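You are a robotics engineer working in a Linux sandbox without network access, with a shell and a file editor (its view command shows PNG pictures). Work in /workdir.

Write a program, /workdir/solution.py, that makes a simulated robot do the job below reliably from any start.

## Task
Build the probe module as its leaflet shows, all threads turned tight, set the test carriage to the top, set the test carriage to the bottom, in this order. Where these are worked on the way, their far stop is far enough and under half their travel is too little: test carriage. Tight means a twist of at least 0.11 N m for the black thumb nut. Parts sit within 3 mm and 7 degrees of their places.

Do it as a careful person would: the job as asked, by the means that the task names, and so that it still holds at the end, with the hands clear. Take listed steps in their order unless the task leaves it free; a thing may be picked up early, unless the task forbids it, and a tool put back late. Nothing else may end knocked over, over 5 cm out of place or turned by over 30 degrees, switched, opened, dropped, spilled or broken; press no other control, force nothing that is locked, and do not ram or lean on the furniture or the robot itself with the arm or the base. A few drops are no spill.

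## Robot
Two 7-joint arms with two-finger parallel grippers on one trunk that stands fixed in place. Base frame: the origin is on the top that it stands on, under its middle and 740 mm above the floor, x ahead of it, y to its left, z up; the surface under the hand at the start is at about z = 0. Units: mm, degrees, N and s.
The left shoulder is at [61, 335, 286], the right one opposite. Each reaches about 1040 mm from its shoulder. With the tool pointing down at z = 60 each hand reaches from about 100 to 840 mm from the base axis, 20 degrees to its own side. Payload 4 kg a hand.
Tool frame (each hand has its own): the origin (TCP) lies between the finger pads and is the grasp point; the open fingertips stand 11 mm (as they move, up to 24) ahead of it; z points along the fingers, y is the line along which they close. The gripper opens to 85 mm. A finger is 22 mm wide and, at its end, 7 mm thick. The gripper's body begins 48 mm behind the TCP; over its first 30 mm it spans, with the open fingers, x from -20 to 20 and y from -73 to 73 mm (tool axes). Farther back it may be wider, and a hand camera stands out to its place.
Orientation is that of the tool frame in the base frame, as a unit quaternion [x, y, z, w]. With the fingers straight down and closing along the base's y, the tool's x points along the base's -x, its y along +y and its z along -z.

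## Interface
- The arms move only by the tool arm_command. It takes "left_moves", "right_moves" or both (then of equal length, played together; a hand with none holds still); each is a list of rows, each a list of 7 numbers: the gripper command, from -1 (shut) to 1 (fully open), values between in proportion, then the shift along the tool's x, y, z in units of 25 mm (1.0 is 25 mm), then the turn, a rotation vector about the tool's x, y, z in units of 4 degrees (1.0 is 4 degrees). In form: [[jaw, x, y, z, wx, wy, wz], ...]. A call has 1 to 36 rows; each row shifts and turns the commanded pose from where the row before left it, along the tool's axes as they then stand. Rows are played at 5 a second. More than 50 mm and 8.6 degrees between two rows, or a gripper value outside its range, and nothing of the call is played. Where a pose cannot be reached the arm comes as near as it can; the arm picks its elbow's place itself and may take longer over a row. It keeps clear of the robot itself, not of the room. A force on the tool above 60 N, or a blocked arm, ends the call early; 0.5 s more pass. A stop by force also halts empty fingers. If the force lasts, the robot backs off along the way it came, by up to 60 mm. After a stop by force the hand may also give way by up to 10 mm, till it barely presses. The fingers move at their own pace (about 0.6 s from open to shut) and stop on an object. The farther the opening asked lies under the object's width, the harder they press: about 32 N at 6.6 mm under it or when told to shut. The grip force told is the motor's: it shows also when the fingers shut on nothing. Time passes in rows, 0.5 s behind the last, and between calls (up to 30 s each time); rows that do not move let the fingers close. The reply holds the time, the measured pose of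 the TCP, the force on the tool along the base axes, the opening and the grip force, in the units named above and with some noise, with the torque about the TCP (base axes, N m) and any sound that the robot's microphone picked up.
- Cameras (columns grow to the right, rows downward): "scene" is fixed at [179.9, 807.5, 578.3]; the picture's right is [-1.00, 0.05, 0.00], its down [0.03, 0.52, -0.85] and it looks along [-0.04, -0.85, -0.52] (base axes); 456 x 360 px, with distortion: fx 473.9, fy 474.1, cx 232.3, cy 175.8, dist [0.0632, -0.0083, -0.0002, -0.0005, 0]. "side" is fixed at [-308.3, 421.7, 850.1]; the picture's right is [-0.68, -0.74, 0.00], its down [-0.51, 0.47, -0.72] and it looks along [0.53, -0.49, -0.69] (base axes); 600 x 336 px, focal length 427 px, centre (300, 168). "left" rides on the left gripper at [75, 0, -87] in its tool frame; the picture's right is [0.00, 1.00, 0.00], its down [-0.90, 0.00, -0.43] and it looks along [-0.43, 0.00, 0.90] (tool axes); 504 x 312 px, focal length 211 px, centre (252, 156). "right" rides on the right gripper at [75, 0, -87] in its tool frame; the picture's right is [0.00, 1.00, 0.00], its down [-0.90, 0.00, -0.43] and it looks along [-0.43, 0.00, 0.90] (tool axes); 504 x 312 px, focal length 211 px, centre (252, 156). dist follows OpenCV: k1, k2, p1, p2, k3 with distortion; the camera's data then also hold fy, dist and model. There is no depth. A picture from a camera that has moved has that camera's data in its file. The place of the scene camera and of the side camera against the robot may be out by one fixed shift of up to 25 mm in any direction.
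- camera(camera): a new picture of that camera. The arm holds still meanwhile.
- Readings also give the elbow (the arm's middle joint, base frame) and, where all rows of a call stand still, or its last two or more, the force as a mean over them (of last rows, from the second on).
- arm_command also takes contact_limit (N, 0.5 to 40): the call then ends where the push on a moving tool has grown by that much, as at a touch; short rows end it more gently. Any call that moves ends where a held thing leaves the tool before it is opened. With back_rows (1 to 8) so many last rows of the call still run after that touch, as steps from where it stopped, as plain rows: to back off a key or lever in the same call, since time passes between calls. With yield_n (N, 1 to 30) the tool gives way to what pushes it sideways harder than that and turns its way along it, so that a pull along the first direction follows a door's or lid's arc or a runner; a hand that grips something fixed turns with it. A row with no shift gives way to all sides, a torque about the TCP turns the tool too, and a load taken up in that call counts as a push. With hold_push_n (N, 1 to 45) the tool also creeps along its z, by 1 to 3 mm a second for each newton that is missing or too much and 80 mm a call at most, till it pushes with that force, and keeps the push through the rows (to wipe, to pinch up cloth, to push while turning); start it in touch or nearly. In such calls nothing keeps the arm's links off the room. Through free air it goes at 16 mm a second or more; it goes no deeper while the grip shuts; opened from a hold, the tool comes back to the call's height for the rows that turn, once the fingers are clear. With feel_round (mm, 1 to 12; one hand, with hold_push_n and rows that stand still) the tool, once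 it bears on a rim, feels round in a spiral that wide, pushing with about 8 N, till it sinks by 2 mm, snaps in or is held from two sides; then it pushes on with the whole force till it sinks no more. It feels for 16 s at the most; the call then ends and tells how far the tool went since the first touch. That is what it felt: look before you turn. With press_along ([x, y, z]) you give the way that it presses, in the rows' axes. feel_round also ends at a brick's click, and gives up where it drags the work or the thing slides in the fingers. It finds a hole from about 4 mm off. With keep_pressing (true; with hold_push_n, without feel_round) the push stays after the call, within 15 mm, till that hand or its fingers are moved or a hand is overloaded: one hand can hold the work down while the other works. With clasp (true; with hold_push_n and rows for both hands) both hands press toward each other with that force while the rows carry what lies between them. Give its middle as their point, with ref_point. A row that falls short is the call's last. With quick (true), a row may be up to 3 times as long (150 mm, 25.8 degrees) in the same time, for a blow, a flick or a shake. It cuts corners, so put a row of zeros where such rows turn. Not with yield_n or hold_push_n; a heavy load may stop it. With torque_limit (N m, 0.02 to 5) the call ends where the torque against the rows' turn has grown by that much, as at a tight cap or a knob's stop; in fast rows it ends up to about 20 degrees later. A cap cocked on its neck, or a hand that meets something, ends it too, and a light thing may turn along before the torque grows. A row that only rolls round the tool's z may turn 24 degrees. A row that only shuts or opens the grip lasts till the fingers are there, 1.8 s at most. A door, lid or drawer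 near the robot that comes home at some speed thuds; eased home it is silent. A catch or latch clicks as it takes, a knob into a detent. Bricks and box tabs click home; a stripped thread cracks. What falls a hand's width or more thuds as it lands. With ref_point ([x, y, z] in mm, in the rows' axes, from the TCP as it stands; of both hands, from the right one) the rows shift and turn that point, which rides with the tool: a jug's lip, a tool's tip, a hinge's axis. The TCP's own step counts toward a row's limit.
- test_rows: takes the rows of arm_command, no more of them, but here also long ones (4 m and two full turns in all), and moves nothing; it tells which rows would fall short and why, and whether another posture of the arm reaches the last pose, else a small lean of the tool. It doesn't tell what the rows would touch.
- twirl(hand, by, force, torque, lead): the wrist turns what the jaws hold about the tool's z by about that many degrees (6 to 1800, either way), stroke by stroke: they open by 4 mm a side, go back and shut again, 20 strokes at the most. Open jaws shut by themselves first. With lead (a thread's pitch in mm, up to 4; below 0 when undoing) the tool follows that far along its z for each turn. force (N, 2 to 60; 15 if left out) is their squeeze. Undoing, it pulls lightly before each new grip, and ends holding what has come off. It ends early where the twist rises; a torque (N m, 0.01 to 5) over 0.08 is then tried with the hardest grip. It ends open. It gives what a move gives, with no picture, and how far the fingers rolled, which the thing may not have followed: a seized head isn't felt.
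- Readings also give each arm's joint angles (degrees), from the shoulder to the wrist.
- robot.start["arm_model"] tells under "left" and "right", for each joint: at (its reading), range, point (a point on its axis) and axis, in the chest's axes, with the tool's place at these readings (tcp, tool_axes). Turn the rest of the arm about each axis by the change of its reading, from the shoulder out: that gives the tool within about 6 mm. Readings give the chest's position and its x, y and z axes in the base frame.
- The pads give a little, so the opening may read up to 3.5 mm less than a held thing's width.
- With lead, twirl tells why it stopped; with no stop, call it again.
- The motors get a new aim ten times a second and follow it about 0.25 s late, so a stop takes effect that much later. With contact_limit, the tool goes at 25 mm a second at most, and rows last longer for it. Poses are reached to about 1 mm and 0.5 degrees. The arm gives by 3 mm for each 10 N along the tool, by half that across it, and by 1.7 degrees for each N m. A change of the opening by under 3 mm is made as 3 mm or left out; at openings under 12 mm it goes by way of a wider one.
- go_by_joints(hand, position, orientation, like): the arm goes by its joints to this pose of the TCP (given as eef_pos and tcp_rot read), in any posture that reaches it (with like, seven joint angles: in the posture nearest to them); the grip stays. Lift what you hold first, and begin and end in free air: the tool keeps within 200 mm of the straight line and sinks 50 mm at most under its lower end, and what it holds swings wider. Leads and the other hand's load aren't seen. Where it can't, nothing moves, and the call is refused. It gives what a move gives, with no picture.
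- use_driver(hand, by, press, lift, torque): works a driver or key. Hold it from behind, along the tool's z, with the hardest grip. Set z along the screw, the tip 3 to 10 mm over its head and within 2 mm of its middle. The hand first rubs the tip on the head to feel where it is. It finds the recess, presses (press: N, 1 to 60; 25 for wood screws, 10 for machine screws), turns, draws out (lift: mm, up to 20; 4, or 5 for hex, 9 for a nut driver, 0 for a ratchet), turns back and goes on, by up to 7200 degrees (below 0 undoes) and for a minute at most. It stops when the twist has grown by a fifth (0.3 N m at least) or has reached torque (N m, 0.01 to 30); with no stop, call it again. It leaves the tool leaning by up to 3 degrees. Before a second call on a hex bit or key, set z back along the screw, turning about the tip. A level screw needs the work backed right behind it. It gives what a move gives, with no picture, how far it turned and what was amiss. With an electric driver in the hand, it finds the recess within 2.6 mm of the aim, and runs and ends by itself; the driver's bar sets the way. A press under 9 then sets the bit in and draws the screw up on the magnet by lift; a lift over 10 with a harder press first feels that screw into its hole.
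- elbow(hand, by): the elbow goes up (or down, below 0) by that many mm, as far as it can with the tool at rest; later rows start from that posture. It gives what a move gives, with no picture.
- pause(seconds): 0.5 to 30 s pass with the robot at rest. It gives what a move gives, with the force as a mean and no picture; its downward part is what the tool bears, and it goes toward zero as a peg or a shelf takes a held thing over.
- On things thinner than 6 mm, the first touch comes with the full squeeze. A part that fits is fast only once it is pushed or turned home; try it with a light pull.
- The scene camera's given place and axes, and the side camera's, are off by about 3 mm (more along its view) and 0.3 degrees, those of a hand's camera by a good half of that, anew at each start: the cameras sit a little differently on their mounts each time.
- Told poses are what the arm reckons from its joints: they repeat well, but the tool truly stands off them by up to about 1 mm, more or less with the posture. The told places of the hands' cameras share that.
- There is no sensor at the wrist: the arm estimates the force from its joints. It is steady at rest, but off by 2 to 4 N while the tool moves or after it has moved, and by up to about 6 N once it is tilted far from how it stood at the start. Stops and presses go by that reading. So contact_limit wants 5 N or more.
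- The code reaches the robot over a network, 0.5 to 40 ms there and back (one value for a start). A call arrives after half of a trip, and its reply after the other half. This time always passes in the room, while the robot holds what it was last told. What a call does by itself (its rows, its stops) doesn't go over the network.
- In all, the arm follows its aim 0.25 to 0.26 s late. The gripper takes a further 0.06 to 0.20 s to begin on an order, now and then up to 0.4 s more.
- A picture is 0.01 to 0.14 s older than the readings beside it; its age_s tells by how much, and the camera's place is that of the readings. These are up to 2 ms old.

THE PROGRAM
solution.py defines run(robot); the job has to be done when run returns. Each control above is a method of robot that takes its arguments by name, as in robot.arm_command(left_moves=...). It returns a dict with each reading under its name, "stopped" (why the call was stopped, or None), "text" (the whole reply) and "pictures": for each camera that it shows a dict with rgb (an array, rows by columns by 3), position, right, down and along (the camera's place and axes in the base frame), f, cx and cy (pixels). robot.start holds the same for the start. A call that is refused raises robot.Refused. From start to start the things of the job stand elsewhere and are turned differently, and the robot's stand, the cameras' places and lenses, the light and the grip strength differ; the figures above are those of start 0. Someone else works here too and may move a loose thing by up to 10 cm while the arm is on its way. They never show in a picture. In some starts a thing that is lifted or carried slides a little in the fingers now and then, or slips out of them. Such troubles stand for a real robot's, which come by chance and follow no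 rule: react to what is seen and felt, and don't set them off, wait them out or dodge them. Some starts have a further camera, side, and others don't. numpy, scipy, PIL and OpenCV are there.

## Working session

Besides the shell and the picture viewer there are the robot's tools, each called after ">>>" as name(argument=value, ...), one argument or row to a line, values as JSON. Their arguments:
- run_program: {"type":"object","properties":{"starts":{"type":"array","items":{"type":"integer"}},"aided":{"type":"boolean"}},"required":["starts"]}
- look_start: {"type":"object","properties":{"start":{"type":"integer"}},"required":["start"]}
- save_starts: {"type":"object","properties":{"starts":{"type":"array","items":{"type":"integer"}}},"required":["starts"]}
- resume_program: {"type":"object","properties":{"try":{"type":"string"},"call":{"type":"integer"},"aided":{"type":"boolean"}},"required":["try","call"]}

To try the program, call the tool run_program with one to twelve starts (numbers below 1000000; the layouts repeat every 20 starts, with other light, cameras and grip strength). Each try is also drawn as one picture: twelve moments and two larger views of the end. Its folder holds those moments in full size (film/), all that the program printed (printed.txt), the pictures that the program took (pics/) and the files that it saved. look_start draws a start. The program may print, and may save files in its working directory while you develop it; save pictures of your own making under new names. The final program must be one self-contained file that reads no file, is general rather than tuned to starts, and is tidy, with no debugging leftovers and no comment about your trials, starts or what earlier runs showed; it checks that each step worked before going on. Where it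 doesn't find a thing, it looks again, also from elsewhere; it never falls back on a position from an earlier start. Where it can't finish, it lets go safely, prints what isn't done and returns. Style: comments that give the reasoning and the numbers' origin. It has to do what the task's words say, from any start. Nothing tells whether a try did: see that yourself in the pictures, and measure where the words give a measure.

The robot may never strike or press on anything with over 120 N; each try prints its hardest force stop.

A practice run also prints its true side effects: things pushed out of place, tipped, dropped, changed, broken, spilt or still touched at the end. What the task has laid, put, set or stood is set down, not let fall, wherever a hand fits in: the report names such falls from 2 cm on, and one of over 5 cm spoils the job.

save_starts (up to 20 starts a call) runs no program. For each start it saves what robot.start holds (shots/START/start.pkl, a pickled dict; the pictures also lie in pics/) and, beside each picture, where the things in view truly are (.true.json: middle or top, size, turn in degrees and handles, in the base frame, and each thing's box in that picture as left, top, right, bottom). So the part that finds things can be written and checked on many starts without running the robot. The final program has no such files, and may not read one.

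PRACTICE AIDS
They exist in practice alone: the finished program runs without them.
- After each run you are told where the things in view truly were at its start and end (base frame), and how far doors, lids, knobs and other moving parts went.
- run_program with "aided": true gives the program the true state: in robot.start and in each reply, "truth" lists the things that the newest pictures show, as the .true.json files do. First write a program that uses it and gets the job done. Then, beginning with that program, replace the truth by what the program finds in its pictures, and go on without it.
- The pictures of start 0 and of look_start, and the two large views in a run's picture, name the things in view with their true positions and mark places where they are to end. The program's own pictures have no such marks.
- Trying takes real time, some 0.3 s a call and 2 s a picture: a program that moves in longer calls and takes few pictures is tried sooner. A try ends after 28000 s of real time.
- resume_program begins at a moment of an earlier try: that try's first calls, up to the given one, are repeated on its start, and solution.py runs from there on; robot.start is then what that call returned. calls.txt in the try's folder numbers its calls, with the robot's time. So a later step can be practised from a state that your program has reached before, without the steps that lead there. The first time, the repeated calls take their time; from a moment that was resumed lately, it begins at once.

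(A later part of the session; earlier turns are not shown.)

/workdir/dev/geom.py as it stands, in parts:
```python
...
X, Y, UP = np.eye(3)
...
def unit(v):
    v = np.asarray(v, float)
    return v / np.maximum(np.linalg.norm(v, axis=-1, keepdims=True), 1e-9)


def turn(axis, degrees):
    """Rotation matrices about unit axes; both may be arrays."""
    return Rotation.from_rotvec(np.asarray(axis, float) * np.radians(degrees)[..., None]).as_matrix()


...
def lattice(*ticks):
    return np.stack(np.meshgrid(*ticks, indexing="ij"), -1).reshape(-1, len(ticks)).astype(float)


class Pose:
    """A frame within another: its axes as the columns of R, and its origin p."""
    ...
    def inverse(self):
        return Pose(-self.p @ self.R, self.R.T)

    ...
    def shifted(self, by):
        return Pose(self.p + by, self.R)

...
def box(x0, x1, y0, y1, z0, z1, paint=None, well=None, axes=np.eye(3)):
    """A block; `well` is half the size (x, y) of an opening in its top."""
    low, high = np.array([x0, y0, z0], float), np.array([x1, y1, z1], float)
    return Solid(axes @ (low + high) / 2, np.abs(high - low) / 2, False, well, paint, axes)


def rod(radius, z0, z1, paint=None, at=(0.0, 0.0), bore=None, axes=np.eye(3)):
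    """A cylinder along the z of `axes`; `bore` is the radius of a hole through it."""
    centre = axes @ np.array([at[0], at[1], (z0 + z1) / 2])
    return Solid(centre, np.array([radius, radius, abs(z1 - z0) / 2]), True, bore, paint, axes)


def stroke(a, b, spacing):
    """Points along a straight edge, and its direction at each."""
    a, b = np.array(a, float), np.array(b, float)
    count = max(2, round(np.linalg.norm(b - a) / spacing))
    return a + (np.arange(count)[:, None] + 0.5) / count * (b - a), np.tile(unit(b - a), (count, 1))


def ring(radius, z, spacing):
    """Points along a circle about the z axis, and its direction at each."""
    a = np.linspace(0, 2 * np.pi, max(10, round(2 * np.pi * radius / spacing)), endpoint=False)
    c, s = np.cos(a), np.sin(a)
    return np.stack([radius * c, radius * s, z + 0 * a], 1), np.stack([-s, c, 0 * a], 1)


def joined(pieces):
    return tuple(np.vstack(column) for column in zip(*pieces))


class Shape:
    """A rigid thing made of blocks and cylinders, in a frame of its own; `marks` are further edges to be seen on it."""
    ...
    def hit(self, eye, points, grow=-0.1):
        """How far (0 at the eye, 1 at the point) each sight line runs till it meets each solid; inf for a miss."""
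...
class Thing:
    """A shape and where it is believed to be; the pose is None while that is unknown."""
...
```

```bash
cd /workdir/dev; cat > models.py <<'E'

# ----------------------------------------------------------------------------- what there is
# All sizes were measured on the things themselves, in close pictures from the hand cameras.

# The test stand's frame has its origin on the bench under the middle of the carriage's plate, x toward the column.
PLATE, STUD_TOP, STUD_X = 54.0, 131.0, 49.0
HOLE_X, SLOT_X, POCKET_X = -24.4, -0.5, 21.0
HANDLE = np.array([84.0, -58.0, 50.5])
TRAVEL = 150.0

CARRIAGE = Shape([
    box(-64, 64, -31, 31, 44.5, PLATE),
    box(SLOT_X - 4.1, SLOT_X + 4.1, -21.2, 21.2, PLATE, 63.3, well=(1.5, 18.7)),
    box(POCKET_X - 17.4, POCKET_X + 17.4, -17.4, 17.4, PLATE, 61.5, well=(14.4, 14.4)),
    rod(3.1, PLATE, STUD_TOP, at=(-STUD_X, 0)),
    rod(3.1, PLATE, STUD_TOP, at=(STUD_X, 0)),
    box(64, 112.4, -20.3, 20.3, 44.5, 53.3),
    box(112.4, 133.7, -39.5, 39.5, 44.5, 103, "black"),
    rod(7.7, 33.8, 77.3, "red", at=HANDLE[[0, 2]], axes=turn(X, 90)),
], 2.5, marks=[(ring(7.15, PLATE, 1.5)[0] + HOLE_X * X, ring(7.15, PLATE, 1.5)[1])])

COLUMN = Shape([
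    box(95.5, 170, -60, 60, 0, 9.6, "black"),
    box(141, 158, -25, 25, 9.6, 275, "black"),
    box(112.4, 163.5, -42, 42, 275, 283.5, "black"),
    rod(5, 9.6, 275, at=(125, 28)),
    rod(5, 9.6, 275, at=(125, -28)),
], 4)

# The stand is bolted to a bench that ends at a wall on its right and at another behind the leaflets.
WALLS = Shape([box(-700, 600, -600, -500, 0, 1200), box(480, 600, -500, 900, 0, 1200)], 400)

# An A3 card, leaning back by 27 degrees from its foot.
LEAFLET = Shape([box(0, 2, -210, 210, 0, 297, "white", axes=turn(Y, 27))], 8)

# What the robot itself has on the bench, in the base frame: the mast with its bracket, and the arms' feet.
MAST = Shape([rod(58, 0, 70), box(-80, 88, -62, 62, 70, 112), box(-200, 35, -35, 35, 112, 900)], 15)
ARM_FOOT = Shape([rod(56, -290, 55)], 15)

# The wooden holder's frame is that of the sensor board that stands in it.
HOLDER = Shape([
    box(-7.7, 7.7, -25, 25, 0, 14, "wood", well=(2.4, 19.9)),
    box(-60, -7.7, -18, 18, 0, 5.3, "wood"),
    box(-96, -60, -18, 18, 0, 24, "wood"),
], 2.5, marks=[(ring(4.9, 24, 1.5)[0] - 78 * X, ring(4.9, 24, 1.5)[1])])

# A part's frame has its origin in the middle of its underside and is turned as the stand's is once it is in place.
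#   width, heading: the size across the fingers, and the hand's yaw in the part's frame for that grip
#   period: the turn that leaves it the same (0 for a round one)
#   low: how far down the fingertips may go, so that they stay clear of the plate when it is home
#   seat, mouth: the height of its origin when home, and when it first meets what takes it
#   push: the force that brings it home, in N
Kind = namedtuple("Kind", "name shape width heading period low seat mouth push")

BUSH = Kind("guide bush", Shape([rod(10.7, 10, 20, "yellow", bore=4.4), rod(6.7, 0, 10, "yellow")]),
            21.5, 0, 0, 12, PLATE - 10, PLATE, 15)
PLUNGER = Kind("plunger", Shape([rod(8.8, 35, 45, "red"), rod(3.9, 0, 35), rod(3.4, 45, 56)]),
               18, 0, 0, 36.5, PLATE - 25, PLATE + 10, 6)
SPRING = Kind("spring", Shape([rod(6.1, 0, 34, "blue", bore=4.7)]),
              12, 0, 0, 10, PLATE + 20, PLATE + 31, 5)
BOARD = Kind("sensor board", Shape([box(-0.8, 0.8, -18, 18, 0, 40, "green"), box(-3, -0.8, -5.8, 5.8, 19, 31.4)]),
             1.6, 90, 360, 33, PLATE, 63.3, 15)
MOTOR = Kind("motor", Shape([box(-13.4, 13.4, -13.4, 13.4, 5.5, 24, "black"), box(-13.6, 13.6, -13.6, 13.6, 24, 30),
                             box(-13.6, 13.6, -13.6, 13.6, 0, 5.5), rod(8.4, 30, 31), rod(2.5, 31, 42)]),
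             27.5, 0, 90, 13, PLATE, 61.5, 12)
WHEEL = Kind("encoder wheel", Shape([rod(10.5, 0, 11.5, "yellow", bore=2.7)]),
             21, 0, 0, 2.5, PLATE + 31, PLATE + 42, 12)
TUBE = Kind("spacer tube", Shape([rod(7.45, 0, 58, "steel", bore=3.75)]),
            15, 0, 0, 34, PLATE, STUD_TOP, 6)
COVER = Kind("cover", Shape([box(-62, 62, -28, 28, 0, 60.7, "white")], 2.5,
                            [(ring(3.7, 60.7, 1)[0] + x * X, ring(3.7, 60.7, 1)[1]) for x in (-STUD_X, STUD_X)]),
             56, 0, 180, 38, PLATE, STUD_TOP - 58, 8)
NUT = Kind("thumb nut", Shape([rod(9.7, 0, 14, "black", bore=3.2)]),
           19.5, 0, 0, 3, PLATE + 60.7, STUD_TOP, 5)

# The leaflet's steps 2 to 10: each part, and how far along the plate it goes.
STEPS = [(BUSH, HOLE_X), (PLUNGER, HOLE_X), (SPRING, HOLE_X), (BOARD, SLOT_X), (MOTOR, POCKET_X), (WHEEL, POCKET_X),
         (TUBE, STUD_X), (TUBE, -STUD_X), (COVER, 0.0), (NUT, STUD_X), (NUT, -STUD_X)]


class Part(Thing):
    def __init__(self, kind, pose=None):
        super().__init__(kind.shape, pose)
        self.kind = kind
        self.seated = False


def fingertip(opening):
    """How far the fingertips stand ahead of the TCP: the fingers swing on links of 57.5 mm."""
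    return np.sqrt(57.5 ** 2 - (opening / 2 - 5.7) ** 2) - 33


@lru_cache(None)
def gripper(opening):
    """The hand in the tool frame: pads, knuckles and linkage, then the body, its plug, the camera and the wrist's camera."""
    h, t = opening / 2, fingertip(opening)
    solids = []
    for side in (1, -1):
        solids += [box(-11, 11, side * h, side * (h + 7), t - 37.5, t),
                   box(-9, 9, side * (h + 7), side * (h + 13), t - 40, t - 15),
                   box(-20, 20, side * (h + 1), side * (h + 16), -60, t - 37),
                   box(-14, 14, side * (h + 16), side * (h + 32), -70, t - 42)]
    wide = max(63, h + 32)
    solids += [box(-20, 20, -wide, wide, -100, -48), rod(38, -190, -100), box(-55, -30, -17, 17, -116, -80),
               box(65, 98, -12, 12, -112, -80), box(38, 65, -8, 8, -126, -98), box(38, 81, -45, 45, -163, -135)]
    return Shape(solids, 6)

E
cat > see.py <<'E'

# ----------------------------------------------------------------------------- seeing

def finger_edges():
    """The sharp edges of the wide-open fingers and of the palm, in the tool frame."""
    lines = [((11, 44, 7.6), (11, 49, 7.6)), ((-9, 42.85, 11.15), (7, 42.85, 11.2)), ((-11, 42.85, -24), (-11, 42.85, 8)),
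             ((11, 44.2, -24), (11, 44.15, 7)), ((11, 49.4, -24), (11, 49.4, 0)), ((11, 45, -26.45), (11, 49, -26.45)),
             ((12, 8.5, -49.6), (12, 14.5, -49.6)), ((12, 1.5, -51.25), (12, 6.5, -49.9))]
    return joined([stroke(np.multiply(a, [1, side, 1]), np.multiply(b, [1, side, 1]), 1.2) for a, b in lines for side in (1, -1)])


Edges = namedtuple("Edges", "points pixels normals")


class View:
    """A picture, the true place of the camera that took it, and the hand that shows in it."""

    def __init__(self, picture, camera, own=()):
        self.rgb, self.camera, self.own = np.asarray(picture["rgb"], np.float32), camera, list(own)
        self.f = picture["f"]
        self.centre = np.array([picture["cx"], picture["cy"]]) - 0.5    # the told centre counts from the pixels' corner
        self.size = np.array(self.rgb.shape[1::-1])

    def project(self, points):
        local = (points - self.camera.p) @ self.camera.R
        return local[..., :2] / np.maximum(local[..., 2:], 1) * self.f + self.centre

    def inside(self, pixels):
        return ((pixels > 3) & (pixels < self.size - 4)).all(-1)

    def shows(self, points, others=()):
        """Which points lie in the picture with neither the hand nor one of the other things before them."""
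        seen = self.inside(self.project(points))
        for thing in [*self.own, *others]:
            if seen.any():
                back = thing.pose.inverse
                seen[seen] = thing.shape.hit(back @ self.camera.p, back @ points[seen], 0.7).min(1) > 1
        return seen

    def edges(self, points, ways):
        """Edge points in the picture; those of edges that point at the camera are left out."""
        pixels = self.project(points)
        along = self.project(points + 0.1 * ways) - pixels
        keep = np.linalg.norm(along, axis=1) * np.linalg.norm(points - self.camera.p, axis=1) > 0.03 * self.f
        return Edges(points[keep], pixels[keep], unit(along[keep])[:, ::-1] * [1, -1])

    def outline(self, thing, others=()):
        eye = thing.pose.inverse @ self.camera.p
        points, ways = thing.shape.outline(eye)
        seen = thing.shape.hit(eye, points).min(1) > 1
        points, ways = thing.pose @ points[seen], ways[seen] @ thing.pose.R.T
        seen = self.shows(points, others)
        return self.edges(points[seen], ways[seen])

    @cached_property
    def gradient(self):
        smooth = cv2.GaussianBlur(self.rgb, (0, 0), 0.6)
        return cv2.Scharr(smooth, -1, 1, 0) / 32, cv2.Scharr(smooth, -1, 0, 1) / 32

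    @cached_property
    def faint(self):
        """The gradient below which an edge is not told from grain and soft shadows: three times the usual one."""
        gx, gy = self.gradient
        return float(np.sqrt(9 * np.median((gx * gx + gy * gy).sum(2)) + 4))

    @cached_property
    def grain(self):
        """The edge direction at each pixel as (cos, sin) of twice its angle, fading where the edge is faint."""
        gx, gy = self.gradient
        xx, yy, xy = (gx * gx).sum(2), (gy * gy).sum(2), (gx * gy).sum(2)
        return np.dstack([xx - yy, 2 * xy]) / (xx + yy + self.faint ** 2)[..., None]

    def agreement(self, edges, shifts):
        """For each shift of a thing, how well (-1 to 1) each of its edge points lies on an edge of its own direction."""
        nx, ny = edges.normals.T
        found = sample(self.grain, self.project(edges.points + shifts[:, None]))
        return found[..., 0] * (nx * nx - ny * ny) + found[..., 1] * 2 * nx * ny

    def offsets(self, edges, reach):
        """How far along its normal each point has to go to the picture's nearest edge, and how sure that edge is."""
        steps = np.arange(-reach - 0.5, reach + 0.6, 0.25)
        where = edges.pixels[:, None] + steps[:, None] * edges.normals[:, None]
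        gx, gy = (sample(g, where, cv2.INTER_CUBIC) for g in self.gradient)
        nx, ny = edges.normals.T[..., None, None]
        across, along = np.linalg.norm(gx * nx + gy * ny, axis=2), np.linalg.norm(gx * ny - gy * nx, axis=2)
        middle = across[:, 2:-2]
        peak = (middle >= across[:, 1:-3]) & (middle > across[:, 3:-1]) & (middle > 2 * along[:, 2:-2])
        merit = peak * np.sqrt(middle) * np.exp(-(steps[2:-2] / reach) ** 2)
        best = merit.argmax(1) + 2
        before, top, after = (across[np.arange(len(best)), best + k] for k in (-2, 0, 2))
        between = np.clip((before - after) / 2 / np.minimum(before - 2 * top + after, -1e-6), -1, 1)
        return steps[best] + between / 2, (merit.max(1) > 0) * top ** 2 / (top ** 2 + 4 * self.faint ** 2)


def sample(image, pixels, how=cv2.INTER_LINEAR):
    return cv2.remap(image, pixels.astype(np.float32), None, how)


def fit(pose, edges_at, views, spread, axes=np.eye(3), reaches=(3, 2, 1.5, 1.5)):
    """Moves a pose till the edges that `edges_at(pose, view)` gives lie on the pictures' edges.

    `spread` is how far off the pose may be: mm along the `axes`, then degrees about them.
    """
    prior = np.diag(1 / np.square(spread, dtype=float))
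    step = np.zeros(6)
    fitted = pose
    for reach in reaches:
        normal, pull = prior.copy(), -prior @ step
        for view in views:
            edges = edges_at(fitted, view)
            if len(edges.points) < 4:
                continue
            offset, sure = view.offsets(edges, reach)
            # An edge is good to 0.3 px, and some four neighbouring points share their error.
            weight = sure / (1 + (offset / (0.3 * reach)) ** 2) ** 2 / (4 * 0.3 ** 2)
            local = view.camera.inverse @ edges.points
            slope = np.column_stack([edges.normals, -(edges.normals * local[:, :2]).sum(1) / local[:, 2]])
            slope = slope * view.f / local[:, 2:] @ view.camera.R.T
            jacobian = np.hstack([slope @ axes, np.radians(np.cross(edges.points - fitted.p, slope) @ axes)])
            normal += jacobian.T @ (jacobian * weight[:, None])
            pull += jacobian.T @ (weight * offset)
        step += np.linalg.solve(normal, pull)
        fitted = Pose(pose.p + axes @ step[:3], turn(axes @ step[3:], 1) @ pose.R)
    return fitted


def camera_mount(pictures, nominal):
    """Where a hand's camera truly sits on the tool, from where the open fingers show in its pictures."""
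    points, ways = finger_edges()
    points, ways = nominal.inverse @ points, ways @ nominal.R
    views = [View(picture, Pose()) for picture in pictures]
    # The mount is off by about 1 mm across the view, 2 mm along it and 0.1 degrees.
    shifts = lattice(np.arange(-4, 4.1, 0.5), np.arange(-4, 4.1, 0.5), np.arange(-7, 7.1))
    score = sum(view.agreement(view.edges(points, ways), shifts).mean(1) for view in views)
    seen = fit(Pose(shifts[score.argmax()]), lambda pose, view: view.edges(pose @ points, ways), views,
               [1, 1, 2, 0.1, 0.1, 0.1])
    return nominal @ seen.inverse


def match(thing, views, others=(), shifts=np.zeros((1, 3))):
    """For each shift of a thing, the share of its outline that the pictures bear out."""
    total, count = np.zeros(len(shifts)), 0
    for view in views:
        edges = view.outline(thing, others)
        if len(edges.points):
            total += view.agreement(edges, shifts).sum(1)
            count += len(edges.points)
    return total / max(count, 25)


def refine(thing, views, others, spread, axes=np.eye(3), search=4.0):
    """The thing's pose by these pictures, looked for within `search` mm of where it is thought to be, and its match."""
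    ticks = [np.arange(-search, search + 0.1, max(0.8, search / 8)) if s > 1 else [0] for s in spread[:3]]
    shifts = lattice(*ticks) @ axes.T
    start = thing.pose.shifted(shifts[match(thing, views, others, shifts).argmax()])
    pose = fit(start, lambda pose, view: view.outline(Thing(thing.shape, pose), others), views, spread, axes)
    return pose, match(Thing(thing.shape, pose), views, others)[0]

E
cd ../tmp; cat > lib.py <<'E'
import sys,json,glob,pickle,time,os
for _m in ('head','geom','chain','models','see','find'):
    if os.path.exists(f'/workdir/dev/{_m}.py'): exec(compile(open(f'/workdir/dev/{_m}.py').read(),_m+'.py','exec'))
np.set_printoptions(precision=2,suppress=True,linewidth=170)
_a=np.radians(25.5)
NOM=Pose([75,0,-87.3],np.array([[0,1,0],[-np.cos(_a),0,-np.sin(_a)],[-np.sin(_a),0,np.cos(_a)]]).T)
def pic(f):
    c=json.load(open(f[:-4]+'.json')); c['rgb']=cv2.imread(f)[...,::-1]; return c
def told(c): return Pose(c['position'],Rotation.from_matrix(np.array([c['right'],c['down'],c['along']]).T).as_matrix())
_mounts={}
def view(f,opening=85):
    d=os.path.dirname(f); arm='left' if 'left' in f else 'right'
    if (d,arm) not in _mounts: _mounts[d,arm]=camera_mount([pic(f'{d}/000_{arm}.png')],NOM)
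    c=pic(f); tool=told(c)@NOM.inverse; v=View(c,tool@_mounts[d,arm],[Thing(gripper(opening),tool)]); v.name=f; return v
def overlay(v,things,s=2,crop=None,size=None,occl=True):
    E=[v.outline(t,[o for o in things if o is not t] if occl else []) for t in things]
    if crop is None: M=np.array([[s,0,s/2-.5],[0,s,s/2-.5]],float); sz=(504*s,312*s)
    else:
        c=v.project(crop.middle); h=np.abs(v.project(crop.pose@crop.shape.skin)-c).max()+8; s=size/2/h; M=np.array([[s,0,size/2-s*c[0]],[0,s,size/2-s*c[1]]]); sz=(size,size)
    im=cv2.warpAffine((255*(v.rgb[...,::-1]/255.)**.75).astype(np.uint8),M,sz,flags=cv2.INTER_CUBIC)
    for e in E:
        if not len(e.points): continue
        a=v.agreement(e,np.zeros((1,3)))[0]
        for p,w in zip(e.pixels,a): cv2.circle(im,tuple((M[:,:2]@p+M[:,2]).round().astype(int).tolist()),1,(0,220,0) if w>.4 else (0,0,255),-1)
    return im
def sheet(ims,cols,out='/workdir/tmp/a.png'):
    ims=list(ims)
    while len(ims)%cols: ims.append(0*ims[0])
    cv2.imwrite(out,np.vstack([np.hstack(ims[i:i+cols]) for i in range(0,len(ims),cols)]))
E
cat > t12.py <<'E'
from lib import *
S=Pose([295.4,55,0]); L=Pose([584,-199,0],turn(UP,1.))@Pose([-96.5,0,0])
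T=[Thing(CARRIAGE,S),Thing(COLUMN,S),Thing(WALLS,S),Thing(LEAFLET,L),Thing(MAST,Pose()),Thing(ARM_FOOT,Pose([61,335,286])),Thing(ARM_FOOT,Pose([61,-335,286]))]
t=time.time()
vs=[view(f) for f in ['../runs/003_start0/pics/054_right.png','../runs/006_start0/pics/048_left.png','../runs/006_start0/pics/055_left.png','../shots/0/pics/000_right.png']]
print(time.time()-t,[(NOM.inverse@m).p for m in _mounts.values()] if 0 else '')
import lib
print([((NOM.inverse@m).p,Rotation.from_matrix((NOM.inverse@m).R).as_rotvec(degrees=True)) for m in lib._mounts.values()])
sheet([overlay(v,T) for v in vs],2)
E
python t12.py
```

```text
0.3033740520477295 
[(array([-0.49,  0.69,  0.99]), array([-0.04,  0.02, -0.01])), (array([ 0.85,  2.05, -0.56]), array([-0.02,  0.07,  0.12])), (array([-0.49,  0.69,  0.99]), array([-0.04,  0.02, -0.01]))]
```

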